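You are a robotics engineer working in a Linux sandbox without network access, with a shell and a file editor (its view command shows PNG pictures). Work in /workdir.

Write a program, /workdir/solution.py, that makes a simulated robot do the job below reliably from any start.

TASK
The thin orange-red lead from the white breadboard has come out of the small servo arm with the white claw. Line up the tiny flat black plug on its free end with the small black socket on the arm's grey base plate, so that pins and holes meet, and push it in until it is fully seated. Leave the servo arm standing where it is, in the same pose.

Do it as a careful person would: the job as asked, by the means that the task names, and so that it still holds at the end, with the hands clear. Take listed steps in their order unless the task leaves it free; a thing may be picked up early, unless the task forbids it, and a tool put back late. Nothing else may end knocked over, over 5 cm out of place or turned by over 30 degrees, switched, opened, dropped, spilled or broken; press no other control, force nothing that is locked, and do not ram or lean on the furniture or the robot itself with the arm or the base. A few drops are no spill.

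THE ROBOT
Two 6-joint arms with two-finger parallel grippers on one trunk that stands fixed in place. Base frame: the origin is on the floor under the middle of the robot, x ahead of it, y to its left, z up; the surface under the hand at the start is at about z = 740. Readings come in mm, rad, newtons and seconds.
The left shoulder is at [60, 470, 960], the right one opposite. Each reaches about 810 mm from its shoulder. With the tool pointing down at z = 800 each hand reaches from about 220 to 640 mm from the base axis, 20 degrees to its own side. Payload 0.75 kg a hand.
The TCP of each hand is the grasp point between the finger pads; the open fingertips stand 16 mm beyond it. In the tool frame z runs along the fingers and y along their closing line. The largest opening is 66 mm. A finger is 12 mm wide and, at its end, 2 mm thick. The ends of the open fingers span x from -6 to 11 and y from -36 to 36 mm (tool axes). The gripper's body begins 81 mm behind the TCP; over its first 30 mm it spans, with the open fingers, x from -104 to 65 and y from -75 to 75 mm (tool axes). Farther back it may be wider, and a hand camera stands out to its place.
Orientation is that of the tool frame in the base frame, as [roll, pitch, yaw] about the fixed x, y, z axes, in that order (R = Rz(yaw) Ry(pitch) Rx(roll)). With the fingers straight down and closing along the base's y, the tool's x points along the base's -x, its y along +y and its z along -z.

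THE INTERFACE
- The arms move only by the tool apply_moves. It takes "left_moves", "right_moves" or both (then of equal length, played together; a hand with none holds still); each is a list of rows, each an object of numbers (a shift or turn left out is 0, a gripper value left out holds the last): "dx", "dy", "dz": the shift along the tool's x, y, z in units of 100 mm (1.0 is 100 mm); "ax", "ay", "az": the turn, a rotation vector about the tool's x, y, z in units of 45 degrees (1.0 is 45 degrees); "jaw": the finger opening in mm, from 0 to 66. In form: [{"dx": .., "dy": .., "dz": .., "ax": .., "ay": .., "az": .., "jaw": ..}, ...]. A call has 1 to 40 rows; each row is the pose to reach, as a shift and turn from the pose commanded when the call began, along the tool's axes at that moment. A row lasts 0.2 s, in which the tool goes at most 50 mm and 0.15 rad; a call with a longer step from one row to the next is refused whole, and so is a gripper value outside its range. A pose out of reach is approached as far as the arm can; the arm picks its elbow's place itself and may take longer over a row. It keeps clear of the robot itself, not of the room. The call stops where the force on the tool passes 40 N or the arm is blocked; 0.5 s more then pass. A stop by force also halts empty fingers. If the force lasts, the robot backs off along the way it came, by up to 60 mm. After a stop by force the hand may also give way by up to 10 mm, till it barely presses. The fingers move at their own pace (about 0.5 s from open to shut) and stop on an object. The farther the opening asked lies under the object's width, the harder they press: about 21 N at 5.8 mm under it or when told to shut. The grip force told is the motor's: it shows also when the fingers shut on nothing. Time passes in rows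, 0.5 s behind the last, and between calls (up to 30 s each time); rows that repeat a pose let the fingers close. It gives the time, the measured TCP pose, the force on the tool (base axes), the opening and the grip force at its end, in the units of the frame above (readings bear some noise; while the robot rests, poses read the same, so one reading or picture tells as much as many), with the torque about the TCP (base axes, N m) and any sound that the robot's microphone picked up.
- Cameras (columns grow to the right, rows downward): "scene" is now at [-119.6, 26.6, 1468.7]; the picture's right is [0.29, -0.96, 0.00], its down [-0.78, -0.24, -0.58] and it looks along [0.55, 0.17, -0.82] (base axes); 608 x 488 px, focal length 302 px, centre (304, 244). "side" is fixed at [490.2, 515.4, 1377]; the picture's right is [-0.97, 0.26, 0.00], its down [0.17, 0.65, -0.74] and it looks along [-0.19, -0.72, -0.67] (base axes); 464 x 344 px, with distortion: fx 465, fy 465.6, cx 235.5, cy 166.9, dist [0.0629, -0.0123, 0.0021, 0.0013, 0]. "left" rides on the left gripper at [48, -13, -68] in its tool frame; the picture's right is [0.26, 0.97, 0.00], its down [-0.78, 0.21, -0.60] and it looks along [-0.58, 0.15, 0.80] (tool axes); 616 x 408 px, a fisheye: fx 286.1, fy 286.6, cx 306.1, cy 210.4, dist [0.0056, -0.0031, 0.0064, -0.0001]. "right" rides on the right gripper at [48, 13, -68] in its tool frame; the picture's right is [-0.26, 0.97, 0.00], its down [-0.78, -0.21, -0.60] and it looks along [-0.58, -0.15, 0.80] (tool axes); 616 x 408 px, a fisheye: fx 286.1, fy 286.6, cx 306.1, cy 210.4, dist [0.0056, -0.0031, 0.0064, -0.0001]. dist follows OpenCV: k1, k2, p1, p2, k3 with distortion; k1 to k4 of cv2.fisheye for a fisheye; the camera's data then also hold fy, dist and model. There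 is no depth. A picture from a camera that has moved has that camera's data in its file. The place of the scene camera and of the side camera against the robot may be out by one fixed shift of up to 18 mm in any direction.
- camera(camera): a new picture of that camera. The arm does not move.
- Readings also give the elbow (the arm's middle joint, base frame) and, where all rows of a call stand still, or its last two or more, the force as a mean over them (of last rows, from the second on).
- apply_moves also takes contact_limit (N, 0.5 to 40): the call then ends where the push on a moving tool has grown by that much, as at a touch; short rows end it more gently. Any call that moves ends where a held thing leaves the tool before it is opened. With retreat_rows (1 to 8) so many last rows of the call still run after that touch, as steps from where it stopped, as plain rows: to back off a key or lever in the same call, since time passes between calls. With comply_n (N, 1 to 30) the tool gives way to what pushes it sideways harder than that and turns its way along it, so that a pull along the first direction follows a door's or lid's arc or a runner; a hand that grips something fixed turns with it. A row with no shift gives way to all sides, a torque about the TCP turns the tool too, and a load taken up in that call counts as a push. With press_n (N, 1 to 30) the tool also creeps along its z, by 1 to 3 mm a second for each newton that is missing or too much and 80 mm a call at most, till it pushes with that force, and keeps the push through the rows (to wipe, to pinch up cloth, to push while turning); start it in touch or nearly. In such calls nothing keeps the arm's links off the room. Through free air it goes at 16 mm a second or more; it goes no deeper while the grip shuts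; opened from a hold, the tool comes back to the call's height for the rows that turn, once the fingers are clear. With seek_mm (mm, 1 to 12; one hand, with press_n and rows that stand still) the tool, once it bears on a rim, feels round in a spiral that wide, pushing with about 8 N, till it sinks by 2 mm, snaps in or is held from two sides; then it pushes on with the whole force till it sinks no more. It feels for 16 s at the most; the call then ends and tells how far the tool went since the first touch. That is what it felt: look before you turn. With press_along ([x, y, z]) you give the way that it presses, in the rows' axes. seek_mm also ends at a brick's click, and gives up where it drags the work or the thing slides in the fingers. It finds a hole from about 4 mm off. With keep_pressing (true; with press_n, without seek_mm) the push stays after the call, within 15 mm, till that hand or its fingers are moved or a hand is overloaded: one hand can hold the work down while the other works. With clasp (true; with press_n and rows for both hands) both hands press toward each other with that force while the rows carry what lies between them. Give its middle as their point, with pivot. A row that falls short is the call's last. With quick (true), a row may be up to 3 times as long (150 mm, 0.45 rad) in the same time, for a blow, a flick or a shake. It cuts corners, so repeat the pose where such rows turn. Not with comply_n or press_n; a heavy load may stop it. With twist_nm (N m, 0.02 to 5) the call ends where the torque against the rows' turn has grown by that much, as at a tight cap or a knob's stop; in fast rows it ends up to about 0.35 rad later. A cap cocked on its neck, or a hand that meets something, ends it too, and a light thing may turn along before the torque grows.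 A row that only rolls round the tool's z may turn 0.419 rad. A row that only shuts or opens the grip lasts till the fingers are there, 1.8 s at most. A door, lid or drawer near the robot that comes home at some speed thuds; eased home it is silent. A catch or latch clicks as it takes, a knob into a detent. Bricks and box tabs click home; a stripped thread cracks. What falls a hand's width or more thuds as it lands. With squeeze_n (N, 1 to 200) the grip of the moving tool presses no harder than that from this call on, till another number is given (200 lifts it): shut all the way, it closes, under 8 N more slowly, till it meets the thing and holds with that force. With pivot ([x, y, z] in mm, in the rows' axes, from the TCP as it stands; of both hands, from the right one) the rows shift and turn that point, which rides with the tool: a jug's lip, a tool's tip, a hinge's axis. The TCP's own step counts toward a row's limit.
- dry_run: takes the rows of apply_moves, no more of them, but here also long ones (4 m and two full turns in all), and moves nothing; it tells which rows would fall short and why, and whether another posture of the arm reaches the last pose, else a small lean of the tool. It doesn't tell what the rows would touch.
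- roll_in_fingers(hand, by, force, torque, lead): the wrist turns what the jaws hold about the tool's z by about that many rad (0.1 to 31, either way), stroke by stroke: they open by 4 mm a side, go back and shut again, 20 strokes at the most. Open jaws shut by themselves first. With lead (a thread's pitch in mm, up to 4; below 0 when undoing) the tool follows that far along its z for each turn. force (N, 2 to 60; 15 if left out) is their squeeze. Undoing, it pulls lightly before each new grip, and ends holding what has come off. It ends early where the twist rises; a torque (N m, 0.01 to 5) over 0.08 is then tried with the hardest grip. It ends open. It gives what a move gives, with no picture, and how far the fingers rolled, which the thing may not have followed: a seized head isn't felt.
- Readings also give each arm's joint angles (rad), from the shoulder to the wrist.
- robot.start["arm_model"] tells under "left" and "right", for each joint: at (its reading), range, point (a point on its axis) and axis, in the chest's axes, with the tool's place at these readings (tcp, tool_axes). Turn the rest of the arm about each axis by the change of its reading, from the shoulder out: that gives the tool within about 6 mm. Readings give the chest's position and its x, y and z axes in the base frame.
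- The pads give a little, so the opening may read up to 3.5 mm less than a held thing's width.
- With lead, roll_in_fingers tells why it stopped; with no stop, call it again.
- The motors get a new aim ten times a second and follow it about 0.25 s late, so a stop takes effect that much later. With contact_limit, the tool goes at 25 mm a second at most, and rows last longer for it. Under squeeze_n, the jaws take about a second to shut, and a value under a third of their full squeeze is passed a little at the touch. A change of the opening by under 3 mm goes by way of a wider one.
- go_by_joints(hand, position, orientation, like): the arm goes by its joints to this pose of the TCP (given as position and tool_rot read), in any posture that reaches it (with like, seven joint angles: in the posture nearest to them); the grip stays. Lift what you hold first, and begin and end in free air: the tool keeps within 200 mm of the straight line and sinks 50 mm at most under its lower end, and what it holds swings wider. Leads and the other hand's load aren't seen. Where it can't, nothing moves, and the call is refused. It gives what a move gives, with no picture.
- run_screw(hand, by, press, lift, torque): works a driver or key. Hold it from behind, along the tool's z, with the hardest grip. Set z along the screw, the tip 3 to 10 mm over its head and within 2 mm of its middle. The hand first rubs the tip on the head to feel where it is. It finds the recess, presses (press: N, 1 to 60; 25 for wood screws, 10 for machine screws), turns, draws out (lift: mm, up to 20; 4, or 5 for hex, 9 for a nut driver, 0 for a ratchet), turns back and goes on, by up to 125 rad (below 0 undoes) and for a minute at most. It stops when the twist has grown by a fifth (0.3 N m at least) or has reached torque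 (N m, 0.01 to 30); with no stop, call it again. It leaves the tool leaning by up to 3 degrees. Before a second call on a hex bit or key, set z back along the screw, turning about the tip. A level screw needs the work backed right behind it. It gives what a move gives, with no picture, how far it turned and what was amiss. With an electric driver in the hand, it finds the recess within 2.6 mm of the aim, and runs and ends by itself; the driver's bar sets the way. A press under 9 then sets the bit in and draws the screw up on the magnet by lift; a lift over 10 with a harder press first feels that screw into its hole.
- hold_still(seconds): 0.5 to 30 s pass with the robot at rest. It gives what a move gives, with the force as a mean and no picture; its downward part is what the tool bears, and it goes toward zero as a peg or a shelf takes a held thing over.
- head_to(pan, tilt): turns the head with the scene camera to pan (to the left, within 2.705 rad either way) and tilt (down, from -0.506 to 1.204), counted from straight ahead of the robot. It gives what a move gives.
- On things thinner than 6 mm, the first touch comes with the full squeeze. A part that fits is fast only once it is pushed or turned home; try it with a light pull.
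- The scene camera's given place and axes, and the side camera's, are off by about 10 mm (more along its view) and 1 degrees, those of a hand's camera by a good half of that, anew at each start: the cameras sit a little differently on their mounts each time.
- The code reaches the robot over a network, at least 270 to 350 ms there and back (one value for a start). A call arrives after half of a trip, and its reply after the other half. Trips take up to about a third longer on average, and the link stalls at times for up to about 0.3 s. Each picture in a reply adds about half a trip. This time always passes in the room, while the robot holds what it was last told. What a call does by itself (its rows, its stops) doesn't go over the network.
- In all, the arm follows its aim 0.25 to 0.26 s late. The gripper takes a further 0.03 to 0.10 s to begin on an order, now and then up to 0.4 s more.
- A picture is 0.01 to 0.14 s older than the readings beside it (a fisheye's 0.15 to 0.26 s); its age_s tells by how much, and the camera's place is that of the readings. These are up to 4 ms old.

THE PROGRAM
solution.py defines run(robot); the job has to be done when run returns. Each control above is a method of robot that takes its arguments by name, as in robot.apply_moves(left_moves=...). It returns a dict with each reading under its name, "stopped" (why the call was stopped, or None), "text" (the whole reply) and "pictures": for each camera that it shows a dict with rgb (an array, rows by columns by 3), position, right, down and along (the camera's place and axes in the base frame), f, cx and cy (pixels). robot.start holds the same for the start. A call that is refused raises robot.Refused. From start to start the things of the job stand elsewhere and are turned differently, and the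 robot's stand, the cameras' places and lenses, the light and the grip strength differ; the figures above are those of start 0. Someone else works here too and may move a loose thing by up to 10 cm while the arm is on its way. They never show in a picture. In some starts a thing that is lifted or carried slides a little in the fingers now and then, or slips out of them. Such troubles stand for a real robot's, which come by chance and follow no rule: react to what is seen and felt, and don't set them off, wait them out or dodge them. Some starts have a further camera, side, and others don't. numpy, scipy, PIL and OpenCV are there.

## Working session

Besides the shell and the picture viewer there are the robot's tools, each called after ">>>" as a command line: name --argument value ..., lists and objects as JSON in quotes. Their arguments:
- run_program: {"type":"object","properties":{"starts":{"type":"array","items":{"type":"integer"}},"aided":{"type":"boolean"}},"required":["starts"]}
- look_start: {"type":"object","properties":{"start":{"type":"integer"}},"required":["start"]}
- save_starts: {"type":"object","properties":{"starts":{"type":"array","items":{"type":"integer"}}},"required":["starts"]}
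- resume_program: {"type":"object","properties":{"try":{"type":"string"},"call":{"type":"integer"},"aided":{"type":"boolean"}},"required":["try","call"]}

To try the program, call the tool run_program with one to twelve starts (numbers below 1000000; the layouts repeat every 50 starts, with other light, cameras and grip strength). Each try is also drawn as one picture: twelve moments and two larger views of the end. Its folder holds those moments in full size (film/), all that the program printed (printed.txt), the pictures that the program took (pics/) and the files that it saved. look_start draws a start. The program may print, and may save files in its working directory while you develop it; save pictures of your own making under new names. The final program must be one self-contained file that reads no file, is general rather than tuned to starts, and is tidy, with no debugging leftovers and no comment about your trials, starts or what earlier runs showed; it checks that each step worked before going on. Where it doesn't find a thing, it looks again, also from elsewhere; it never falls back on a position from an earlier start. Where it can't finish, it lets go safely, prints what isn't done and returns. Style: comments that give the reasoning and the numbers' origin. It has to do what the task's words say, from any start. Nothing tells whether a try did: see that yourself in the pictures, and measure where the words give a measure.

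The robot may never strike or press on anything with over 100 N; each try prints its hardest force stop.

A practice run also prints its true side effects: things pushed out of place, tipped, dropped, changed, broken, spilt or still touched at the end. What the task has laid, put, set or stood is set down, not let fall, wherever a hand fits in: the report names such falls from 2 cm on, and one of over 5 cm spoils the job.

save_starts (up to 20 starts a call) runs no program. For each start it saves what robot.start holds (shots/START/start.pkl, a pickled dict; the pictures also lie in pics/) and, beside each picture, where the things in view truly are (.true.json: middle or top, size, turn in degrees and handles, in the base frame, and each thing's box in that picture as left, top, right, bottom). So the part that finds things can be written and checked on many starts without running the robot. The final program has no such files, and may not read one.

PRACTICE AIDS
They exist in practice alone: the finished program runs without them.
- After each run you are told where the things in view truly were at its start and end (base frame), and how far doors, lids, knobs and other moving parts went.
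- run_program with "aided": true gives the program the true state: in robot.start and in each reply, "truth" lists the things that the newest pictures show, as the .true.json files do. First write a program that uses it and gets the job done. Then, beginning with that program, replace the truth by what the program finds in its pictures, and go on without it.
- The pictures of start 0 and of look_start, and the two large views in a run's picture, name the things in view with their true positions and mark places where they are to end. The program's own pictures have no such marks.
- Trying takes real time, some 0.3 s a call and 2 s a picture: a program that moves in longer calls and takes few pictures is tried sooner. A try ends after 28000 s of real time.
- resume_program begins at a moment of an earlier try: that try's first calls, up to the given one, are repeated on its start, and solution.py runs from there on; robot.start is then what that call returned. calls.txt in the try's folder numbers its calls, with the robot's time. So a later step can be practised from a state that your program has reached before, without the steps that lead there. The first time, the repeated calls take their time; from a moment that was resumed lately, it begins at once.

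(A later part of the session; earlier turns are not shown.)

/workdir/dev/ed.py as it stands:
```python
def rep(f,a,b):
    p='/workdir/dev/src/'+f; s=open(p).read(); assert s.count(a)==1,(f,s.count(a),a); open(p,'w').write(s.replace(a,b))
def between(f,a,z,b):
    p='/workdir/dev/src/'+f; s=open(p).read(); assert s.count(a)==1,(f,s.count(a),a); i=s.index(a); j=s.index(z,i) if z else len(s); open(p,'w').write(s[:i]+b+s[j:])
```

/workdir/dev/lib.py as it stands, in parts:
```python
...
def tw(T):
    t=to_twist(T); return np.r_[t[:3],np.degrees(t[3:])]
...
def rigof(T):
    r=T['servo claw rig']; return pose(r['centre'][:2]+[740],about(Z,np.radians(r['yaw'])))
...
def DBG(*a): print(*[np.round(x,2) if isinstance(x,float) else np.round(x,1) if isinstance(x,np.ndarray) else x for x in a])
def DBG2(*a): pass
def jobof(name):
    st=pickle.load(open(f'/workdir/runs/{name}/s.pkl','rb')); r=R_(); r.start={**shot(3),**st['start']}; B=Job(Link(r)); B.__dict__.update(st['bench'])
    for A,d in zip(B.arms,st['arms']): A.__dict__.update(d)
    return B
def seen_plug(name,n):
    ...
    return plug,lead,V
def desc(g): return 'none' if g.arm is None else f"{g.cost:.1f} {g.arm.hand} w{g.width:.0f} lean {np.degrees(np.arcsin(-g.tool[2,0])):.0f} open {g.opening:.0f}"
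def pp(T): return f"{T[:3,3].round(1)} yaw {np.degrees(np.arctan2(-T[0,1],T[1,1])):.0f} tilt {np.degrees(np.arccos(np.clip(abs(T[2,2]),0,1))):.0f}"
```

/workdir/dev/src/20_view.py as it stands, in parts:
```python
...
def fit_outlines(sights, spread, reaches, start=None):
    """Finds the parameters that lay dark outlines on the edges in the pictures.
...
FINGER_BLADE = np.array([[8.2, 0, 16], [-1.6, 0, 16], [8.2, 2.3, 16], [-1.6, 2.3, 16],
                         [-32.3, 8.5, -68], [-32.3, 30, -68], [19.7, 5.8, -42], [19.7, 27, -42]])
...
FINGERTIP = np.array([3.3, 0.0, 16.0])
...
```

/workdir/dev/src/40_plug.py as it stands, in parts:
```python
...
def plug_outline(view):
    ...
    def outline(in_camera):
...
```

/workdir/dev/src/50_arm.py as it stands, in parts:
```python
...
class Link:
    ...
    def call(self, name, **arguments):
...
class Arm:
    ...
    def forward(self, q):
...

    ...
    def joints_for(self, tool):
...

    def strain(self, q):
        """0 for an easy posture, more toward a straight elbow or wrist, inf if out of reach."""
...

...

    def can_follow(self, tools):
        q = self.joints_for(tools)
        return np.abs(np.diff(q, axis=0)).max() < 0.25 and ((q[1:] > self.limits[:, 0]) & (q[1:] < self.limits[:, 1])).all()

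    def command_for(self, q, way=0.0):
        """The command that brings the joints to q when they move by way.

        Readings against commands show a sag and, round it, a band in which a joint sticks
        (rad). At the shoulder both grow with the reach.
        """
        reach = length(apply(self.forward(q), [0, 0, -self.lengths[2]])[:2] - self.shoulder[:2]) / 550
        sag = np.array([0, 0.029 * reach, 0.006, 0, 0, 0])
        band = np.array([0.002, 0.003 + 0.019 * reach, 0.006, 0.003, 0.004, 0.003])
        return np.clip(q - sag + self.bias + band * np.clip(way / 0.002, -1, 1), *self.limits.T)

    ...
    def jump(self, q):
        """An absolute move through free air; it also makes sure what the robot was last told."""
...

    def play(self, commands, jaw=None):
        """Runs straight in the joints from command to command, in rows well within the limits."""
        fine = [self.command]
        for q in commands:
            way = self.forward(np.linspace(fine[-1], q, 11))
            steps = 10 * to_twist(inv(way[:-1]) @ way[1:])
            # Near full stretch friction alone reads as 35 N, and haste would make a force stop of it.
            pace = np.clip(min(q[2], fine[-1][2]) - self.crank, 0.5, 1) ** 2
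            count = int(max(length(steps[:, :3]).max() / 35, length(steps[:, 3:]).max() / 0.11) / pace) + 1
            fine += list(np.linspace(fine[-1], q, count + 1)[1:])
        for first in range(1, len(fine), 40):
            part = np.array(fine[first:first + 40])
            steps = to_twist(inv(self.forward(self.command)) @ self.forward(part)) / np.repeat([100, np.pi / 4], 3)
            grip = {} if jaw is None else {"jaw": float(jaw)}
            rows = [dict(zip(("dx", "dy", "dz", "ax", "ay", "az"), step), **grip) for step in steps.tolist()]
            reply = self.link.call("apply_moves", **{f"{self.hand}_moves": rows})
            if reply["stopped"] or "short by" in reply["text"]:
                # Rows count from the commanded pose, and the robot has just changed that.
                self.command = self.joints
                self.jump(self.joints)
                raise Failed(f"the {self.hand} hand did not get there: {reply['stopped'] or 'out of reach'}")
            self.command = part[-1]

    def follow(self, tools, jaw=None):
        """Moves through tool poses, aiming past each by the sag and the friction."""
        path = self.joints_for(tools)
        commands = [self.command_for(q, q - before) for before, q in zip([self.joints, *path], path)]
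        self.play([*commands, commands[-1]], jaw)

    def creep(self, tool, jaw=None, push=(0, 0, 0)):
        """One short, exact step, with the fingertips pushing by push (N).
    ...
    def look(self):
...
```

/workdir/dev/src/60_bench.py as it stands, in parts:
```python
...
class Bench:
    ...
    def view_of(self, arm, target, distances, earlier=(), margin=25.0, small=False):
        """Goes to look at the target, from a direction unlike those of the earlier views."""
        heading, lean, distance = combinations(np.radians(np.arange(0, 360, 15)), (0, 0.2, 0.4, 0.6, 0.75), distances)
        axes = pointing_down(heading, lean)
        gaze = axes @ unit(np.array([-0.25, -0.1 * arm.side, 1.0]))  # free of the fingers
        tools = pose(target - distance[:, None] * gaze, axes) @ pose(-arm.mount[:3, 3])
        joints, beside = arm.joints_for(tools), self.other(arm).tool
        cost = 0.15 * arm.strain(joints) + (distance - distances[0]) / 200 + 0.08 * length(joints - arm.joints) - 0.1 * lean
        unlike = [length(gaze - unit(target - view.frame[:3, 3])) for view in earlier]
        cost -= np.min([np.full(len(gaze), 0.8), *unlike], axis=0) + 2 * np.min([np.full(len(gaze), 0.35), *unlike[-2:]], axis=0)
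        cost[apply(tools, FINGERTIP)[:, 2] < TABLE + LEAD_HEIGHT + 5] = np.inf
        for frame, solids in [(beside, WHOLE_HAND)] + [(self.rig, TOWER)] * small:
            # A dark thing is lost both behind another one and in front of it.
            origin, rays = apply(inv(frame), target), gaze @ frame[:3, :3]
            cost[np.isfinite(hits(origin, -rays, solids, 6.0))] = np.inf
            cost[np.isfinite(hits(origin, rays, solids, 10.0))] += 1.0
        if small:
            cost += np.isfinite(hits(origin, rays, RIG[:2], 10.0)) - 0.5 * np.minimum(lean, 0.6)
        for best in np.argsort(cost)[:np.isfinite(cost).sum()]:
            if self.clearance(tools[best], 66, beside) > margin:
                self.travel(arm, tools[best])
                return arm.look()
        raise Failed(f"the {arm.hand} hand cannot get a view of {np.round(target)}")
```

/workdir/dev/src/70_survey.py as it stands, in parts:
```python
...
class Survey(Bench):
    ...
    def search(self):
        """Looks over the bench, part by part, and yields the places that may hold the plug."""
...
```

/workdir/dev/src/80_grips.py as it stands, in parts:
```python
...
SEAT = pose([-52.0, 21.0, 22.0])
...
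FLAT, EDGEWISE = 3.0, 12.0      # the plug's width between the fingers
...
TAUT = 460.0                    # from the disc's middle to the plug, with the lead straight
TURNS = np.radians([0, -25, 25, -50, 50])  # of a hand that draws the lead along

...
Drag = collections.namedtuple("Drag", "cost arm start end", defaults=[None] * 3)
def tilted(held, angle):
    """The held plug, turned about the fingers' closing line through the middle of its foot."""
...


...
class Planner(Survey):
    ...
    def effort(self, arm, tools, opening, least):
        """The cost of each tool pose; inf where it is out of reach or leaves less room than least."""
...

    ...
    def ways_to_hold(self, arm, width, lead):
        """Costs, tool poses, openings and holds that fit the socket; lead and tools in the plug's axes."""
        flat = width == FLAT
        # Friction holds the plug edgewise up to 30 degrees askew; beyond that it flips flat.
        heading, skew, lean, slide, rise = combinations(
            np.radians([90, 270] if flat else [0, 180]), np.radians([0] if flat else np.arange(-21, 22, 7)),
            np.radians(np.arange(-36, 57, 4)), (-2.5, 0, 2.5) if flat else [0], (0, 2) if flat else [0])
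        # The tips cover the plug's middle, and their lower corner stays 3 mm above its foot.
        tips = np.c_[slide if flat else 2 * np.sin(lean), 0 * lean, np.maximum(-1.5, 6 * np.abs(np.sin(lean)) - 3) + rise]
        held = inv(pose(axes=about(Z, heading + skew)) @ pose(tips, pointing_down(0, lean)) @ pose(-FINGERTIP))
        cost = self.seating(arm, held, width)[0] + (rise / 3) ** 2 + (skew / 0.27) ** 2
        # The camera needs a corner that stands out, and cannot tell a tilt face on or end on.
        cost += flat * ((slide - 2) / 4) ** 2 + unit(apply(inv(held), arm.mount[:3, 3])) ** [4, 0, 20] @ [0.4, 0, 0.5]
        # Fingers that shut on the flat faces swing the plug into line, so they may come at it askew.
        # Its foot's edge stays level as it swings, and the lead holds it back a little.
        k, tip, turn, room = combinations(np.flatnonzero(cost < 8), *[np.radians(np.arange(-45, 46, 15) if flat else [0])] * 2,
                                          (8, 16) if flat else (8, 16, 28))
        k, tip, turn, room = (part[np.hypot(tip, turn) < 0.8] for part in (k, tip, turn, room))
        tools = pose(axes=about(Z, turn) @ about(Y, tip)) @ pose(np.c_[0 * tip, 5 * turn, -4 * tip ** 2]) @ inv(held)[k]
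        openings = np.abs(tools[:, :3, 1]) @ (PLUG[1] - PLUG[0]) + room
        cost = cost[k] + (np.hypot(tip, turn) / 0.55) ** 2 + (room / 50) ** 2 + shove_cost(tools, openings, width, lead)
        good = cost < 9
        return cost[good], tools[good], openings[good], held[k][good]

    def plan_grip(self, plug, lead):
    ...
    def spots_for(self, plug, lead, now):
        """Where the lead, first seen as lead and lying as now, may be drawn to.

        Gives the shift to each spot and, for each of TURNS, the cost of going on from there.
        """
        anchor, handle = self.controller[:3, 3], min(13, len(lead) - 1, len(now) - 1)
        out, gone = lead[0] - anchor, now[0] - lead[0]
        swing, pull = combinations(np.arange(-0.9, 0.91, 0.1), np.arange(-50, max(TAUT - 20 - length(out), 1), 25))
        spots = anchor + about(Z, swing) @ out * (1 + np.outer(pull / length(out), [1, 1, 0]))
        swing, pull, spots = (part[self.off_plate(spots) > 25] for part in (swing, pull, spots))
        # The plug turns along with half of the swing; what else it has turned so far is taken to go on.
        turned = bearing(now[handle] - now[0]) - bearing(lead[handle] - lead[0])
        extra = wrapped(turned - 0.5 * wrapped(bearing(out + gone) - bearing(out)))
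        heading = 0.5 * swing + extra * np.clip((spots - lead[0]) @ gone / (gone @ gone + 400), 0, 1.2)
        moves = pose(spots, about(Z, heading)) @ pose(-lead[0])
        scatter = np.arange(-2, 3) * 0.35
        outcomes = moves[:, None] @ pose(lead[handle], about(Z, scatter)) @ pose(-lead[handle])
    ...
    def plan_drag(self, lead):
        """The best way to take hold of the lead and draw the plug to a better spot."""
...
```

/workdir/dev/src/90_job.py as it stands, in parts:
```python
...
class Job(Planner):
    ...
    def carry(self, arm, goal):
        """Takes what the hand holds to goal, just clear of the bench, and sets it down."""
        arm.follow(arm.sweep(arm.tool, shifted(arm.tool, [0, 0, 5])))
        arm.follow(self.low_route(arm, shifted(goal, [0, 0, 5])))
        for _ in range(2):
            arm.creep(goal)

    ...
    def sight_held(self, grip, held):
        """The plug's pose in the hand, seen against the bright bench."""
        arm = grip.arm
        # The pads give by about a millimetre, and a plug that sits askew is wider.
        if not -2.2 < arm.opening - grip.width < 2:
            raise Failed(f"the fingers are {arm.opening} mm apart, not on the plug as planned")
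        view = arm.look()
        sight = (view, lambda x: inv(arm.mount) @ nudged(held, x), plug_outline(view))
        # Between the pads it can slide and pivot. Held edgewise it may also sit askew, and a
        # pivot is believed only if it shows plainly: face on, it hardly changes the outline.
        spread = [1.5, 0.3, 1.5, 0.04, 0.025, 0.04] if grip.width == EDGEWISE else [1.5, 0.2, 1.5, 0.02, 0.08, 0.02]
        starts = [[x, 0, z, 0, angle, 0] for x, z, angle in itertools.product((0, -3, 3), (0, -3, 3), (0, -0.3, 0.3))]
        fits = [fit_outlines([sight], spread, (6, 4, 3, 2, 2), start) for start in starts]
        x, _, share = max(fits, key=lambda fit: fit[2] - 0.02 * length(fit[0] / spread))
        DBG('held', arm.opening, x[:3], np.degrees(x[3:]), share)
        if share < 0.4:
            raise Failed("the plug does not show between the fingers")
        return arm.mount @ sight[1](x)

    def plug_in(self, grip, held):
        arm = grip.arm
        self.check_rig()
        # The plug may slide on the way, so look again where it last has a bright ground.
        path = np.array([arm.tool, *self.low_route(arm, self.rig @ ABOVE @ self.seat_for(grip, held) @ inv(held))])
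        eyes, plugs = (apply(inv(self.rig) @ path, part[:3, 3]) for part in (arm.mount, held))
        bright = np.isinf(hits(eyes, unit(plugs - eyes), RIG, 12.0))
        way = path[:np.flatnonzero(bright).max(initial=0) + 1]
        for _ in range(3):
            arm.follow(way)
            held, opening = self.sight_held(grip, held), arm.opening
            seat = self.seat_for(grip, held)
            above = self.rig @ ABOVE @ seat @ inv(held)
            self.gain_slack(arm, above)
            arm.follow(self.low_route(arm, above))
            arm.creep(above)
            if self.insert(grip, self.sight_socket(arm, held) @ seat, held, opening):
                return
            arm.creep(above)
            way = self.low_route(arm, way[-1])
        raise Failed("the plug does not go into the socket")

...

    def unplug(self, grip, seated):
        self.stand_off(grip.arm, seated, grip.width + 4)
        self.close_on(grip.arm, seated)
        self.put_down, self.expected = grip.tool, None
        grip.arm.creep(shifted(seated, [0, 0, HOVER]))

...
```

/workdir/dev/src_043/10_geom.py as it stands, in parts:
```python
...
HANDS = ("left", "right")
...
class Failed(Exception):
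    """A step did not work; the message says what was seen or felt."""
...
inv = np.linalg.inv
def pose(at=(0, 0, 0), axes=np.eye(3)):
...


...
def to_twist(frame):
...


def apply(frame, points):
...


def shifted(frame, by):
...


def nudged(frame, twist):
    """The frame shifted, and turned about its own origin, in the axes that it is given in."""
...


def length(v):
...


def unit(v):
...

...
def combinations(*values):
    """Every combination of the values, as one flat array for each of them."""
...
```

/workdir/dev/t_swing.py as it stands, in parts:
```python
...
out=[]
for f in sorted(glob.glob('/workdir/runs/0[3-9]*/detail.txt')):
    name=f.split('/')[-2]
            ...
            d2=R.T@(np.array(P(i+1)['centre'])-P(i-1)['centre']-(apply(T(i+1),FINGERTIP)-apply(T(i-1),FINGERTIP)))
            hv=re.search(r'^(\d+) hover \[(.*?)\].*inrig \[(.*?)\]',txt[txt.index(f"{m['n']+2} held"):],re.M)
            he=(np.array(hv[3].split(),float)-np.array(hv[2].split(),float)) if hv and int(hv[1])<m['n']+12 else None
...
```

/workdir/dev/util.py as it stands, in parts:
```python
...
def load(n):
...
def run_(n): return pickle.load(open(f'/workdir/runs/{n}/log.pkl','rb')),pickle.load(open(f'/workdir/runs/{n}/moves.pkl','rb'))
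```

```bash
cd /workdir/dev; grep -l "force on the tool passed" ../runs/0[3-9]*/printed.txt | wc -l; ls -d ../runs/0[3-9]* | wc -l; cat > t_stop.py <<'E'
from lib import *
import os
for f in sorted(glob.glob('/workdir/runs/0[3-9]*/printed.txt')):
    name=f.split('/')[-2]; txt=open(f).read()
    S=re.findall(r"\[(\d+)\] \['stopped in row (\d+) \((\w+) hand\): the force on the tool passed(.*)",txt)
    if not S or not os.path.exists(f.replace('printed.txt','s.pkl')): continue
    B=jobof(name); L,M=run_(name)
    for n,row,h,rest in S:
        n=int(n); a=B.arms[HANDS.index(h)]
        b=[m for m in M if m['n']<n and m['hand']==h][-1]; c=[m for m in M if m['n']>n and m['hand']==h][:1]
        where=re.search(r'\[%d\] the .*@(.*)'%(n+1),txt)
        print(name,n,row,h,'bend before',round(b['q'][2]-a.crank,2),'F',np.round(length(np.array(b['F']))),'after',[(round(m['q0'][2]-a.crank,2),m['q0'].round(2)) for m in c],where and where[1][12:],rest[150:230])
E
python t_stop.py; sed -n 60,70p ../runs/045_start107/calls.txt | cut -c1-300
```

```text
5
50
040_start107 86 10 left bend before 1.17 F 22.0 after [(np.float64(0.83), array([ 0.61,  1.08,  1.03,  0.81,  0.42, -1.09]))] <follow<carry 
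044_start157 204 19 right bend before 0.7 F 29.0 after [(np.float64(0.39), array([0.72, 1.07, 0.58, 0.08, 1.29, 0.09]))] <follow<travel 
045_start107 65 4 left bend before 0.5 F 35.0 after [(np.float64(0.51), array([ 0.76,  1.14,  0.71, -0.15,  0.77,  0.23]))] <creep<let_go 
045_start157 81 9 right bend before 0.55 F 31.0 after [(np.float64(0.35), array([ 0.6 ,  1.13,  0.55,  0.46,  1.28, -0.78]))] <follow<travel 
045_start157 166 40 right bend before 0.69 F 14.0 after [(np.float64(0.37), array([0.74, 1.06, 0.57, 0.01, 1.19, 0.11]))] <follow<travel 
60 156.7 s camera
61 158.1 s apply_moves
62 160.3 s apply_moves
63 161.6 s apply_moves
64 163.0 s apply_moves
65 164.9 s apply_moves
66 166.1 s go_by_joints
67 166.4 s camera
68 174.0 s apply_moves
69 175.8 s apply_moves
70 176.2 s camera
```

```bash
cd /workdir/dev; ls ../runs/045_start107 ../runs/045_start107/film; python - <<'E'
from lib import *
L,M=run_('045_start107')
for k,t in M[-1]['truth'].items(): print(k,t['centre'],t.get('yaw'))
B=jobof('045_start107'); print(B.controller[:3,3],pp(B.rig))
E
python t_swing.py | cut -c1-200; cat t_plan.py
```

```text
../runs/045_start107:
calls.txt
detail.txt
film
film.png
log.pkl
moves.pkl
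pics
printed.txt
s.pkl
solution.py

../runs/045_start107/film:
00_0s.png
01_18s.png
02_50s.png
03_82s.png
04_135s.png
05_163s.png
06_228s.png
07_265s.png
08_327s.png
09_405s.png
10_500s.png
11_607s.png
servo lead rig plug [501.0, 0.0, 747.0] 156.0
servo claw rig [433.0, 1.0, 765.0] 112.0
claw turntable [436.0, 2.0, 815.0] None
claw finger [399.0, 137.0, 826.0] None
claw thumb [363.0, 122.0, 826.0] None
claw boom [424.0, 48.0, 825.0] None
claw wrist [401.0, 96.0, 813.0] None
pan knob [524.0, 319.0, 769.0] None
roll knob [544.0, 294.0, 769.0] None
tilt knob [563.0, 269.0, 769.0] None
knob board [572.0, 287.0, 760.0] -52.0
crocodile clip [657.0, 287.0, 793.0] -143.0
claw wire [616.0, 344.0, 798.0] None
roll wire [603.0, 366.0, 793.0] None
pan wire [605.0, 365.0, 794.0] None
tilt wire [649.0, 330.0, 801.0] None
stripboard [525.0, -595.0, 748.0] -84.0
pliers [607.0, -615.0, 748.0] -94.0
weight disc [649.0, 363.0, 768.0] -102.0
breadboard [685.0, 369.0, 806.0] -143.0
claw knob [583.0, 244.0, 769.0] None
green test lead [781.0, -60.0, 763.0] None
test cube [700.0, -335.0, 748.0] -78.0
white test lead [828.0, -89.0, 762.0] None
fibreboard base plate [682.0, 450.0, 742.0] -113.0
servo lead [610.0, 176.0, 763.0] None
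screw dish [730.0, -410.0, 753.0] -90.0
timer chip [663.0, 359.0, 804.0] -142.0
capacitor [674.0, 336.0, 814.0] -142.0
[691.82 363.5  740.  ] [427.7  -2.2 740. ] yaw 112 tilt 0
033 50 101 l swing [-2.  0.] toolz 0.45 cam 1.0 pivot -3 (0) level 0 slide [-0.3 -1.3] [ 0.7 -1.4] hover None
033 50 165 l swing [-17.  30.] toolz 0.53 cam -1.0 pivot 3 (1) level 4 slide [2.2 0.3] [2.3 0.2] hover [-0.4  1.5 -2.3]
033 53 81 r swing [-2.  0.] toolz 0.75 cam -1.0 pivot 1 (0) level 0 slide [-0.6 -0.2] [-0.6  0.7] hover [ 0.2  0.4 -0.4]
033 57 169 r swing [ 31. -31.] toolz -0.51 cam 1.0 pivot 7 (1) level 8 slide [-0.2  1.5] [0.3 1.5] hover [ 0.2  0.3 -0.2]
033 62 80 r swing [ 30. -27.] toolz -0.51 cam 1.0 pivot 4 (1) level 7 slide [-3.8 -0.9] [-3.8 -0.6] hover [-0.1 -1.4 -1.6]
036 61 54 l swing [-16.  17.] toolz -0.47 cam -1.0 pivot 3 (0) level 2 slide [-0.  -0.8] [-0.2 -1.1] hover [ 0.4 -0.3 -0.8]
036 66 58 r swing [15. 15.] toolz 0.65 cam -1.0 pivot -1 (1) level -2 slide [ 2.2 -0.1] [ 1.6 -0. ] hover None
036 69 173 r swing [-1. 14.] toolz -0.73 cam 1.0 pivot 5 (0) level 0 slide [-1.5 -0.3] [-0.6  0.1] hover [-0.2  1.1  0.7]
038 106 60 l swing [ 1. -0.] toolz 0.76 cam -1.0 pivot 1 (0) level 0 slide [0.4 0.2] [-0.2  0.3] hover [0.2 0.  0.6]
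040 103 92 r swing [-4. 14.] toolz 0.4 cam -1.0 pivot -1 (0) level 0 slide [1.3 0.3] [1.7 0.2] hover [0.6 0.5 0. ]
040 112 88 r swing [ 30. -28.] toolz -0.44 cam 1.0 pivot 7 (1) level 7 slide [-2.2 -1.7] [-2.3 -1.5] hover [ 0.3 -2.3 -2.3]
040 63 57 r swing [-20.  28.] toolz 0.2 cam 1.0 pivot 1 (0) level 5 slide [-0.9 -0.7] [-0.8  0.2] hover [0.2 1.  0.9]
044 107 92 r swing [ 30. -30.] toolz -0.43 cam 1.0 pivot 5 (0) level 7 slide [-3.  -1.4] [-3.  -1.1] hover [-0.3 -2.9 -3.2]
044 162 91 r swing [ 32. -28.] toolz -0.38 cam 1.0 pivot 8 (1) level 8 slide [-4.6 -0.7] [-4.6 -1.2] hover [-0.2 -3.2 -3.2]
045 107 90 r swing [ 29. -23.] toolz -0.5 cam 1.0 pivot 1 (1) level 6 slide [-5.8 -2.9] [-5.6 -2.9] hover None
045 107 132 r swing [ 32. -10.] toolz -0.31 cam 1.0 pivot 1 (0) level 3 slide [-2.8  1.3] [-3.   0.8] hover [-0.6 -4.1 -4.3]
045 207 102 r swing [ 28. -11.] toolz -0.42 cam 1.0 pivot 17 (1) level 3 slide [-4.1 -0.4] [-4.  -0.6] hover [-0.2 -2.  -1.6]
from lib import *
import time
S={0:(414,-9,-151,517,95,15),1:(406,-114,-22,390,66,-50),2:(391,-72,-109,413,40,-84),3:(468,-194,42,422,-70,41),4:(445,-194,-107,376,93,7),5:(359,-158,98,381,77,31),6:(475,-115,-103,341,33,133),7:(433,1,112,501,182,-157),8:(448,-88,-63,435,144,71),9:(523,-168,-73,397,-14,-20),10:(441,-59,-17,408,172,26),11:(465,-59,40,419,208,49),12:(369,-105,75,411,97,-97),13:(459,-60,-50,334,-57,102),14:(396,-113,-87,416,80,-91),15:(473,-77,-105,320,96,-55),16:(386,-99,29,416,111,-100),17:(447,-98,-148,347,-22,-37),19:(405,-70,-175,457,115,85)}
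def lead_of(run):
    k=pickle.load(open(f'/workdir/runs/{run}/s.pkl','rb'))['k']; l=apply(inv(k['plug']),k['lead'])
    return l*[-np.sign(l[6,0]),np.sign(l[15,1]),1]
CURL,STRAIGHT=lead_of('023_start5'),lead_of('024_start7')
r=R_(); r.start=shot(7); DISCS={s:np.array(truth(s)['knob board']['centre'][:2])+76 if 'knob board' in truth(s) else np.array([650,310]) for s in S}
def setup(s,disc,cls=None):
    B=(cls or Planner)(Link(r)); B.rig=on_bench([s[0],s[1],np.radians(s[2])]); B.controller=on_bench([*disc,0])
    plug=pose([s[3],s[4],746],about(Z,np.radians(s[5]))); e=apply(inv(plug),B.controller[:3,3])
    return B,plug,apply(plug,(CURL if e[0]>0 else STRAIGHT)*[1,np.sign(e[1]),1])
def desc(g,plug):
    if g.arm is None: return 'none'
    z=g.tool[:3,2]; return f"{g.cost:.1f} {g.arm.hand} w{g.width:.0f} lean {np.degrees(np.arcsin(-g.tool[2,0])):.0f} open {g.opening:.0f}"
def trial(i,s,disc):
    B,plug,lead=setup(s,disc); t=time.time(); g=B.plan_grip(plug,lead); o=f"{i} d{length((B.rig@SEAT-B.controller)[:3,3]):.0f} {desc(g,plug)}"; c=g.cost
    if g.cost>2.5:
        B.at_rest=(plug,lead); d=B.plan_drag(lead)
        if d.cost+1.2<g.cost:
            sh=apply(d.end,FINGERTIP)-apply(d.start,FINGERTIP); a=B.controller[:3,3]; sw=wrapped(bearing(plug[:3,3]+sh-a)-bearing(plug[:3,3]-a))
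            M=pose(plug[:3,3]+sh,about(Z,.6*sw))@pose(-plug[:3,3]); g=B.plan_grip(M@plug,apply(M,lead)); c=g.cost
            o+=f" | drag {d.cost:.1f} {d.arm.hand} {sh[:2].round()} -> {desc(g,plug)}"
    return c,o+f" {time.time()-t:.0f}s"
if __name__=='__main__':
    if len(sys.argv)==1:
        for i,s in S.items(): print(trial(i,s,DISCS[i])[1])
    else:
        rng=np.random.default_rng(1); K=list(S); C=[]
        while len(C)<int(sys.argv[1]):
            a,b,c=rng.choice(K,3); s=np.r_[np.array(S[a][:2])-DISCS[a]+DISCS[c],rng.uniform(-180,180),np.array(S[b][3:5])-DISCS[b]+DISCS[c],S[b][5]].round()
            if box_distance(apply(inv(on_bench([*s[:2],np.radians(s[2])])),[[*s[3:5],746]]),boxes([-60,-55,0,172,55,100]))[0]<45: continue
            cost,o=trial(len(C),s,DISCS[c]); C.append(cost)
            if cost>5.5: print(s.astype(int),o)
        print(np.histogram(C,[0,1,2,3,4,5.5,8,99,np.inf])[0])
```

```bash
cd /workdir/dev; cat > t_ins.py <<'E'
from lib import *
import os
for f in sorted(glob.glob('/workdir/runs/0[3-9]*/detail.txt')):
    name=f.split('/')[-2]
    if not os.path.exists(f.replace('detail.txt','moves.pkl')): continue
    M={m['n']:m for m in pickle.load(open(f.replace('detail.txt','moves.pkl'),'rb'))}
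    txt=open(f).read()
    for part in re.split(r'^(?=\d+ hover)',txt,flags=re.M)[1:]:
        hv=re.search(r'^(\d+) hover \[(.*?)\].*inrig \[(.*?)\]',part)
        if not hv: continue
        he=np.array(hv[3].split(),float)-np.array(hv[2].split(),float)
        I=[(int(a),int(b),np.array(c.split(),float),float(w)) for a,b,c,w in re.findall(r'^(\d+) ins (\d+) \[(.*?)\].* ([\d.]+)$',part,re.M)]
        if len(I)<11: continue
        print(name[:3],name[9:],hv[1],'w%.0f'%I[0][3],he.round(1),'steps',I[-1][1],'z',[float(round(i[2][2],1)) for i in I if 4<=i[1]<=10],'tilt',[M[i[0]]['truth']['servo lead rig plug']['tilt'] for i in I if i[1] in(2,9)])
E
python t_ins.py
```

```text
030 56 152 w2 [ 0.6 -0.1  1.4] steps 15 z [0.7, 2.0, 0.7, 0.1, -1.6, -1.6, -0.3] tilt [1, 0]
030 58 60 w12 [1.4 0.4 4.6] steps 19 z [2.5, 1.8, -0.0, -0.3, -2.9, -2.9] tilt [1, 1]
036 60 158 w2 [ 0.2  2.1 -2. ] steps 53 z [4.0, 2.5, 2.3, 2.4, 1.9, 1.8, 1.8] tilt [91, 89]
036 60 213 w2 [ 0.   0.8 -1.5] steps 53 z [3.5, 2.7, 2.5, 2.4, 2.0, 2.0, 2.4] tilt [76, 75]
036 60 268 w2 [-0.1  1.4 -1.2] steps 53 z [2.4, 2.8, 2.6, 2.4, 2.2, 2.0, 2.6] tilt [78, 77]
036 64 64 w11 [ 1.9  1.3 -0.5] steps 12 z [0.6, 1.4, 0.3, 0.2, -0.3, -0.4, -0.0] tilt [15, 15]
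038 102 67 w11 [ 0.5 -0.3  0.1] steps 53 z [1.4, 0.6, -0.7, 0.1, -1.0, -1.1, -0.6] tilt [24, 24]
038 102 118 w11 [ 1.9  0.4 -1.1] steps 53 z [5.1, 0.1, 0.5, 0.0, -0.2, -0.3, -0.1] tilt [24, 25]
038 102 166 w11 [ 2.2  0.5 -0.6] steps 53 z [1.4, 0.9, 0.7, 1.0, 0.6, 0.5, 0.7] tilt [25, 25]
040 100 98 w2 [ 0.1 -2.4  0.1] steps 46 z [2.6, 1.7, 0.9, 0.6, 0.2, -0.1, 0.2] tilt [15, 15]
044 107 101 w2 [-0.3 -2.9 -3.2] steps 53 z [2.9, 2.6, 2.2, 2.2, 1.1, 0.8, 1.3] tilt [8, 1]
044 107 162 w2 [-0.9 -2.2 -2.3] steps 53 z [3.1, 2.8, 2.7, 2.6, 2.4, 2.3, 2.3] tilt [11, 12]
044 162 100 w2 [-0.2 -3.2 -3.2] steps 45 z [3.8, 3.7, 3.5, 2.0, 1.7, 1.6, 0.6] tilt [11, 1]
045 107 141 w2 [-0.6 -4.1 -4.3] steps 59 z [3.7, 3.5, 3.6, 3.6, 3.3, 3.3, 3.3] tilt [6, 6]
045 107 208 w2 [-0.5 -5.2  1.5] steps 59 z [1.0, 1.6, 0.6, 0.4, 0.3, 0.2, 0.3] tilt [40, 40]
045 107 275 w2 [-0.2 -5.8  2.2] steps 59 z [1.7, 2.7, -0.3, -0.3, -0.8, -0.8, -0.6] tilt [47, 47]
045 207 111 w2 [-0.2 -2.  -1.6] steps 51 z [2.4, 2.7, 2.0, 2.1, 1.7, 1.4, 1.3] tilt [11, 11]
045 212 103 w2 [ 0.  -0.3 -1.4] steps 16 z [2.6, 2.2, 2.0, 2.0, 1.8, 1.6, 1.8] tilt [17, 17]
```

```bash
cd /workdir/dev; python - <<'E'
s=open('t_swing.py').read()
i=s.index("            print(name")
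s=s[:i]+'''            C=B.rig@inv(rigof(m['truth'])); at=lambda k:(apply(inv(T(k))@C,P(k)['centre'])-FINGERTIP).round(1)
            print(name[:3],name[9:],m['n'],m['hand'][0],'swing',np.degrees(p0[:3,:3].T@w)[1:].round(),'in tool',np.degrees(T(i)[:3,:3].T@w)[[0,2]].round(),'lean',np.degrees(np.arcsin(-(R.T@T(i)[:3,0])[2])).round(),'pv',pv,at(i-1),at(i),at(i+1),'z',P(i-1)['centre'][2],P(i)['centre'][2],'tipz',apply(T(i),FINGER_BLADE[:4])[:,2].min().round(1))
'''
open('t_swing2.py','w').write(s)
E
python t_swing2.py; python strip.py 045_start107:126-142 045_start207:98-112
```

```text
033 50 101 l swing [-2.  0.] in tool [-2. -2.] lean -26.0 pv -3 [ 3.9 -2.5  1.3] [ 3.  -1.8  2.4] [ 3.8 -1.9  2.9] z 747.0 746.0 tipz 744.7
033 50 165 l swing [-17.  30.] in tool [ -2. -34.] lean 32.0 pv 3 [-3.8  1.2  5.7] [-5.8  1.2  6.7] [-5.8  1.4  6.8] z 746.0 746.0 tipz 746.6
033 53 81 r swing [-2.  0.] in tool [ 1. -2.] lean 49.0 pv 1 [ 2.2 -0.1  5.1] [ 2.8 -1.6  4.8] [ 2.  -1.6  4.2] z 746.0 746.0 tipz 747.4
033 57 169 r swing [ 31. -31.] in tool [43. 11.] lean 30.0 pv 7 [0.9 3.4 3.7] [ 0.  -0.2  2.5] [0.4 0.  2.3] z 746.0 746.0 tipz 743.7
033 62 80 r swing [ 30. -27.] in tool [39.  8.] lean 31.0 pv 4 [-0.6  8.4  0.8] [-3.5  1.4  3.5] [-3.4  1.4  3.2] z 746.0 746.0 tipz 743.4
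036 61 54 l swing [-16.  17.] in tool [22. -8.] lean -28.0 pv 3 [1.2 1.5 2. ] [0.8 1.1 2.7] [0.9 1.4 3. ] z 746.0 747.0 tipz 746.1
036 66 58 r swing [15. 15.] in tool [-21.  -1.] lean 41.0 pv -1 [ 5.8 -2.3 -0.3] [ 4.2 -0.4  1.2] [ 4.5 -1.   0.8] z 746.0 746.0 tipz 746.5
036 69 173 r swing [-1. 14.] in tool [-11.  -9.] lean 47.0 pv 5 [ 3.8 -1.4  1.1] [ 3.  -1.6  2.4] [ 3.3 -1.1  1.5] z 747.0 746.0 tipz 746.3
038 106 60 l swing [ 1. -0.] in tool [-0.  1.] lean 49.0 pv 1 [ 3.5  1.5 -1.3] [ 3.1  1.3 -1.1] [ 3.4  1.8 -1.6] z 746.0 746.0 tipz 743.9
040 103 92 r swing [-4. 14.] in tool [ -2. -15.] lean 24.0 pv -1 [-1.2 -2.1  1.4] [-2.5 -2.6  1.7] [-2.8 -2.4  1.9] z 746.0 746.0 tipz 744.3
040 112 88 r swing [ 30. -28.] in tool [39. 12.] lean 26.0 pv 7 [-3.9  7.6  2.6] [-5.2  2.6  5.1] [-5.1  2.4  5. ] z 746.0 746.0 tipz 745.0
040 63 57 r swing [-20.  28.] in tool [-14. -32.] lean -12.0 pv 1 [ 0.7 -0.3 -0.5] [-0.3 -0.1  0.1] [-0.  -0.  -0.8] z 747.0 746.0 tipz 745.6
044 107 92 r swing [ 30. -30.] in tool [40. 14.] lean 26.0 pv 5 [-1.2  4.6  2.4] [-3.2 -0.2  4.9] [-3.5 -0.   4.7] z 746.0 746.0 tipz 744.3
044 162 91 r swing [ 32. -28.] in tool [41. 14.] lean 23.0 pv 8 [-2.2  7.7  2.1] [-6.4  1.   4.5] [-5.9  1.4  4.9] z 746.0 746.0 tipz 743.6
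045 107 90 r swing [ 29. -23.] in tool [36.  5.] lean 30.0 pv 1 [1.8 2.8 0.5] [-1.7  0.5  5.9] [-1.6  0.4  5.8] z 747.0 746.0 tipz 745.9
045 107 132 r swing [ 32. -10.] in tool [34. -0.] lean 18.0 pv 1 [-2.9  4.2  2.7] [-6.   0.4  2.4] [-6.1  0.7  2.9] z 747.0 746.0 tipz 743.5
045 207 102 r swing [ 28. -11.] in tool [31. -2.] lean 25.0 pv 17 [-1.4  2.   0.5] [-5.  -0.9  2.6] [-4.8 -0.7  2.8] z 747.0 747.0 tipz 743.5
126 c w27 [522, 5, 746] -110 4; 128 c w27 [521, 6, 747] -111 8; 129 c w27 [521, 6, 747] -111 6; 130 c w27 [521, 6, 747] -111 7; 132 g w2 [518, 10, 746] -122 33; 133 f w2 [513, -2, 752] -121 32; 136 f w2 [463, -52, 755] 153 5; 138 f w2 [431, -67, 762] 113 5; 139 f w2 [438, -59, 764] 113 5; 140 c w2 [438, -59, 764] 112 5; 142 c w2 [436, -53, 766] 112 6; 
98 c w19 [552, 28, 747] -144 6; 99 c w19 [552, 29, 747] -144 10; 102 g w2 [552, 34, 747] -157 31; 103 f w2 [544, 21, 756] -157 30; 106 f w2 [460, -56, 761] 120 10; 108 f w2 [431, -72, 767] 112 10; 109 f w2 [436, -62, 769] 112 10; 112 c w2 [434, -55, 768] 112 10; 
```

View /tmp/a.png

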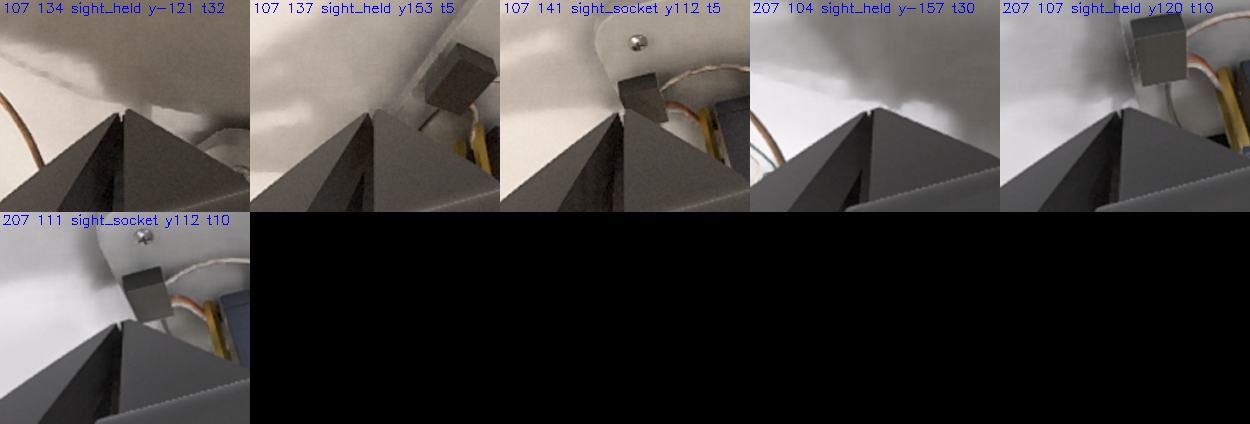

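```bash
cd /workdir/dev; cp -r src src_045; cat ../runs/0[34]*/detail.txt | awk '$2=="held" && $3 ~ /^[0-9.]+$/ {printf "%.1f\n",$3}' | sort -n | uniq -c | tr '\n' ';'; echo; cat ../runs/0[34]*/detail.txt | awk '$2=="lead" {printf "%.1f\n",$3}' | sort -n | uniq -c | tr '\n' ';'; python - <<'E'
from ed import *
between('50_arm.py','    def can_follow(','    def command_for(','''    def can_follow(self, tools):
        """Whether the joints turn smoothly, with elbow and wrist hardly straighter than at the ends."""
        q = self.joints_for(tools)
        bends = q[:, [2, 4]] - [self.crank, 0]
        return (np.abs(np.diff(q, axis=0)).max() < 0.25 and ((q[1:] > self.limits[:, 0]) & (q[1:] < self.limits[:, 1])).all()
                and (bends > np.min([[0.6, 0.3], bends[0], bends[-1]], axis=0) - 0.04).all())

''')
between('50_arm.py','    def play(','    def follow(','''    def play(self, commands, jaw=None, haste=1.0):
        """Runs straight in the joints from command to command, in rows well within the limits."""
        fine = [self.command]
        for q in commands:
            way = self.forward(np.linspace(fine[-1], q, 11))
            steps = 10 * to_twist(inv(way[:-1]) @ way[1:])
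            pace = haste * np.clip(min(q[2], fine[-1][2]) - self.crank, 0.5, 1) ** 2
            count = int(max(length(steps[:, :3]).max() / 35, length(steps[:, 3:]).max() / 0.11) / pace) + 1
            fine += list(np.linspace(fine[-1], q, count + 1)[1:])
        for first in range(1, len(fine), 40):
            part = np.array(fine[first:first + 40])
            steps = to_twist(inv(self.forward(self.command)) @ self.forward(part)) / np.repeat([100, np.pi / 4], 3)
            grip = {} if jaw is None else {"jaw": float(jaw)}
            rows = [dict(zip(("dx", "dy", "dz", "ax", "ay", "az"), step), **grip) for step in steps.tolist()]
            reply = self.link.call("apply_moves", **{f"{self.hand}_moves": rows})
            if reply["stopped"] or "short by" in reply["text"]:
                # Rows count from the commanded pose, and the robot has just changed that.
                self.command = self.joints
                self.jump(self.joints)
                # Near a straight elbow or wrist friction alone reads as 35 N, so there a force
                # stop gets one slower try. Anywhere else something is in the way.
                if haste == 1 and "force" in (reply["stopped"] or "") and self.strain(self.joints) > 0.3:
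                    return self.play(fine[np.argmin(length(fine[:first + 40] - self.command)):], jaw, 0.4)
                raise Failed(f"the {self.hand} hand did not get there: {reply['stopped'] or 'out of reach'}")
            self.command = part[-1]

''')
rep('60_bench.py','cost = 0.15 * arm.strain(joints)','cost = 0.25 * arm.strain(joints)')
rep('80_grips.py','''        # Its foot's edge stays level as it swings, and the lead holds it back a little.
''','''        # Its foot's edge stays level as it swings, and it slides off the pads by SQUEEZED_OUT.
''')
rep('80_grips.py','@ pose(np.c_[0 * tip, 5 * turn, -4 * tip ** 2]) @ inv(held)[k]','@ inv(held)[k] @ pose(-np.outer(np.hypot(tip, turn), SQUEEZED_OUT))')
rep('80_grips.py','''TURNS = np''','''SQUEEZED_OUT = [-3.6, 0, 2.7]   # mm along the tool's axes for each rad that closing fingers swing the plug
TURNS = np''')
rep('80_grips.py','''        swing, pull = combinations(np.arange(-0.9, 0.91, 0.1), np.arange(-50, max(TAUT - 20 - length(out), 1), 25))
''','''        farthest = max(TAUT - 20, length((self.rig @ SEAT)[:3, 3] - anchor), length(out) + 1)
        swing, pull = combinations(np.arange(-0.9, 0.91, 0.1), np.arange(-50, farthest - length(out), 25))
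''')
between('90_job.py','        # The pads give by about a millimetre','    def plug_in(','''        # The pads give by about a millimetre, and a plug that sits askew is wider.
        if not 0.85 * grip.width - 1 < arm.opening < grip.width + 2:
            raise Failed(f"the fingers are {arm.opening} mm apart, not on the plug as planned")
        view = arm.look()
        sight = (view, lambda x: inv(arm.mount) @ nudged(held, x), plug_outline(view))
        # Between the pads it can slide and pivot. Held edgewise it may also sit askew, and a
        # pivot is believed only if it shows plainly: face on, it hardly changes the outline.
        spread = [1.5, 0.3, 1.5, 0.04, 0.025, 0.04] if grip.width == EDGEWISE else [1.5, 0.2, 1.5, 0.02, 0.08, 0.02]
        fits = []
        for across, deep, angle in itertools.product((0, -3, 3), (0, -3, 3), (0, -0.3, 0.3)):
            x, _, share = fit_outlines([sight], spread, (6, 4, 3, 2, 2), [across, 0, deep, 0, angle, 0])
            # An outline that the near finger hides speaks neither for nor against a pose.
            shown = len(sight[2](sight[1](x))[0])
            fits.append((x, 0.5 + (share - 0.5) * shown / (shown + 4)))
        x, share = max(fits, key=lambda fit: fit[1] - 0.02 * length(fit[0] / spread))
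        DBG('held', arm.opening, x[:3], np.degrees(x[3:]), share)
        if share < 0.4:
            raise Failed("the plug does not show between the fingers")
        return arm.mount @ sight[1](x)

''')
rep('90_job.py','''        for _ in range(3):
            arm.follow(way)''','''        for _ in range(2):
            arm.follow(way)''')
between('90_job.py','''        arm = grip.arm
        across = (seat''','    def unplug(','''        arm, home = grip.arm, seat @ inv(held)
        along = unit(np.cross(home[:3, 1], [0, 0, 1]))
        lowering = [(z, 0, 0) for z in (8, 6, 4, 3, 2, 1, 0, -0.7)] + [(-1, 0, 2)] * 2
        rocking = [(-1, angle, 2) for angle in np.radians([-5, -10, -15, -7, 0, 5, 10, 15, 7, 0])]

        def feel(aside, steps):
            for z, angle, push in steps:
                if self.link.snapped or abs(arm.opening - opening) > 1.5:
                    break
                tool = shifted(seat @ inv(tilted(held, angle)), aside * along + [0, 0, z])
                if np.isfinite(self.effort(arm, tool[None], grip.width, -1.5)[0]):
                    arm.creep(tool, push=(0, 0, -push))
                    (DBG if self.link.snapped else DBG2)('ins', aside, z, round(np.degrees(angle)), tw(inv(seat) @ arm.tool @ held), arm.opening)

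        feel(0, lowering)
        # A plug that bears on the socket too soon sits farther along the line of sight than it seemed.
        sight = seat[:3, 3] - apply(home, arm.mount[:3, 3])
        likely = (seat - arm.tool @ held)[2, 3] * np.clip(sight @ along / (abs(sight[2]) + 1), -1, 1)
        for k, aside in enumerate(sorted((0, -2.5, 2.5, -5, 5), key=lambda aside: abs(aside - likely))[:3]):
            feel(aside, (lowering if aside or k else []) + rocking)
        for push in (4, 0.5) if self.link.snapped else ():
            arm.creep(arm.tool, push=(0, 0, -push))
        return self.link.snapped

''')
E
cat t_drags.py | head -30; cat > t_l7.py <<'E'
from lib import *
import time
for name,n in (('045_start107',43),('045_start212',None),('040_start103',None),('040_start115',None)):
    txt=open(f'/workdir/runs/{name}/printed.txt').read(); N=[int(a) for a in re.findall(r'^\[(\d+)\] \[.* grip ',txt,re.M)]
    B=jobof(name)
    for n in N[:2]:
        plug,lead,V=seen_plug(name,n); B.at_rest=B.at_rest or (plug,lead); t=time.time(); g=B.plan_grip(plug,lead); d=B.plan_drag(lead)
        print(name,n,pp(plug),desc(g),'| drag',round(d.cost,1),d.arm and (d.arm.hand,(apply(d.end,FINGERTIP)-apply(d.start,FINGERTIP))[:2].round(),tw(d.end@inv(d.start))[5].round()),round(time.time()-t))
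E
python t_l7.py
```

```text
      1 0.9;      2 1.9;     17 2.0;     26 2.1;     19 2.2;      2 2.3;      1 2.4;      1 2.5;      4 11.2;      8 11.4;      3 11.5;
      9 0.0;      1 0.2;      2 0.3;      2 0.4;      1 0.5;      1 0.6;      6 0.7;      1 0.8;      3 0.9;      4 1.0;      1 1.1;      2 1.2;      2 1.4;      1 1.5;      1 2.2;from lib import *
import os
rows=[]
for f in sorted(glob.glob('/workdir/runs/0[3-9]*/detail.txt')):
    name=f.split('/')[-2]; D=re.findall(r'^(\d+) dragged [\d.]+ (\w+) \[ *(\S+) +(\S+?) *\] (\S+)',open(f).read(),re.M)
    if not D or not os.path.exists(f.replace('detail.txt','moves.pkl')): continue
    M=pickle.load(open(f.replace('detail.txt','moves.pkl'),'rb'))
    if 'servo lead rig plug' not in M[-1]['truth']: continue
    at=lambda n:[m for m in M if m['n']<=n][-1]['truth']
    p0=None
    for n,h,dx,dy,t in D:
        n=int(n); P=[at(k)['servo lead rig plug'] for k in (n-11,n,n+11)]; p0=p0 or P[0]
        if 'weight disc' not in at(n): continue
        a=np.array(at(n)['weight disc']['centre']); v=[np.array(p['centre'])-a for p in P]; b=[np.degrees(bearing(u)) for u in v]
        w=lambda x:(x+180)%360-180
        print(f"{name[:3]}/{name[9:]:3} {h[0]} d {length(v[0]):.0f}>{length(v[1]):.0f}>{length(v[2]):.0f} sw {w(b[1]-b[0]):3.0f}>{w(b[2]-b[0]):3.0f} turn {float(t):3.0f} hook {w(P[0]['yaw']-b[0]):4.0f} dyaw {w(P[1]['yaw']-P[0]['yaw']):4.0f}>{w(P[2]['yaw']-P[0]['yaw']):4.0f} tilt {P[0]['tilt']}>{P[1]['tilt']}>{P[2]['tilt']} miss {length(v[2][:2]-v[0][:2]-[float(dx),float(dy)]):.0f}")
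045_start107 43 [496.8 177.5 746.9] yaw -158 tilt 1 none | drag 6.8 ('left', array([  38., -170.]), np.float64(-25.0)) 23
045_start107 74 [537.7  -0.9 746.9] yaw -123 tilt 8 3.2 right w3 lean 24 open 21 | drag 8.5 ('right', array([-15., -22.]), np.float64(-0.0)) 24
045_start212 41 [409.4 100.6 746.4] yaw -95 tilt 1 13.4 left w3 lean 39 open 27 | drag 5.0 ('left', array([-139.,   10.]), np.float64(-50.0)) 40
045_start212 78 [290.4 135.5 745.6] yaw -97 tilt 0 4.0 right w3 lean 21 open 21 | drag 5.2 ('left', array([-22.,  24.]), np.float64(-25.0)) 37
040_start103 40 [416.8 -71.3 746.3] yaw 41 tilt 2 5.9 right w12 lean 10 open 20 | drag 5.5 ('right', array([-90.,  89.]), np.float64(0.0)) 26
040_start103 76 [307.6  62.7 745.1] yaw -27 tilt 3 3.4 right w3 lean 23 open 14 | drag 5.8 ('left', array([ 46., -18.]), np.float64(-0.0)) 25Traceback (most recent call last):
  File "/workdir/dev/t_l7.py", line 4, in <module>
    txt=open(f'/workdir/runs/{name}/printed.txt').read(); N=[int(a) for a in re.findall(r'^\[(\d+)\] \[.* grip ',txt,re.M)]
        ~~~~^^^^^^^^^^^^^^^^^^^^^^^^^^^^^^^^^^^^^
FileNotFoundError: [Errno 2] No such file or directory: '/workdir/runs/040_start115/printed.txt'
```

```bash
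cd /workdir/dev; python - <<'E'
from ed import *
rep('80_grips.py','pose(-np.outer(np.hypot(tip, turn), SQUEEZED_OUT))','pose(np.outer(np.hypot(tip, turn), SQUEEZED_OUT))')
E
cat > t_l7.py <<'E'
from lib import *
import time
def more(g,plug):
    if g.arm is None: return ''
    return f"swing {tw(inv(plug)@g.tool@g.held)[4:].round()} held {(g.held[:3,3]-FINGERTIP).round(1)} init {(apply(inv(g.tool),plug[:3,3])-FINGERTIP).round(1)}"
if __name__=='__main__':
  for name in sys.argv[1:]:
    txt=open(f'/workdir/runs/{name}/printed.txt').read(); N=[int(a) for a in re.findall(r'^\[(\d+)\] \[.* grip ',txt,re.M)]
    B=jobof(name)
    for n in N[:2]:
        plug,lead,V=seen_plug(name,n); B.at_rest=B.at_rest or (plug,lead); t=time.time(); g=B.plan_grip(plug,lead); d=B.plan_drag(lead) if g.cost>2.5 else Drag(99)
        print(name,n,pp(plug),desc(g),more(g,plug),'| drag',round(d.cost,1),d.arm and (d.arm.hand,(apply(d.end,FINGERTIP)-apply(d.start,FINGERTIP))[:2].round().tolist(),float(tw(d.end@inv(d.start))[5].round())),round(time.time()-t))
E
export OMP_NUM_THREADS=1 OPENBLAS_NUM_THREADS=1; python t_l7.py 045_start107 045_start207 > /tmp/o1 & python t_l7.py 045_start212 040_start103 > /tmp/o2; wait; cat /tmp/o1 /tmp/o2
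```

```text
045_start107 43 [496.8 177.5 746.9] yaw -158 tilt 1 none  | drag 7.9 ('left', [-224.0, -81.0], -25.0) 23
045_start107 74 [537.7  -0.9 746.9] yaw -123 tilt 8 7.0 right w3 lean 31 open 21 swing [ 29. -29.] held [-1.   0.   2.6] init [1.7 0.  0.6] | drag 9.7 ('left', [-259.0, 76.0], 25.0) 20
045_start207 43 [497.6 178.1 747.2] yaw -158 tilt 0 none  | drag 8.3 ('left', [-237.0, -75.0], -0.0) 21
045_start207 86 [548.2  23.4 747.8] yaw -145 tilt 6 8.5 right w3 lean 23 open 19 swing [ 30. -15.] held [-2.   0.   1.5] init [ 0.1  0.  -0.1] | drag 9.4 ('left', [-7.0, -34.0], 0.0) 21
045_start212 41 [409.4 100.6 746.4] yaw -95 tilt 1 11.9 left w3 lean 39 open 27 swing [-15.  30.] held [ 0.6 -0.   0.7] init [ 2.7 -0.  -0.9] | drag 5.5 ('left', [-139.0, 10.0], -50.0) 34
045_start212 78 [290.4 135.5 745.6] yaw -97 tilt 0 8.0 right w3 lean 24 open 21 swing [ 29. -29.] held [ 2.1 -0.  -1.3] init [ 4.8  0.  -3.3] | drag 6.4 ('left', [-42.0, -83.0], -50.0) 35
040_start103 40 [416.8 -71.3 746.3] yaw 41 tilt 2 5.9 right w12 lean 10 open 20 swing [0. 0.] held [ 0.1  0.  -1.5] init [ 0.1  0.  -1.5] | drag 5.5 ('right', [-90.0, 89.0], 0.0) 27
040_start103 76 [307.6  62.7 745.1] yaw -27 tilt 3 3.5 right w3 lean 24 open 11 swing [ 0. -0.] held [0.6 0.  1.3] init [0.6 0.  1.3] | drag 5.8 ('left', [27.0, -34.0], 25.0) 25
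```

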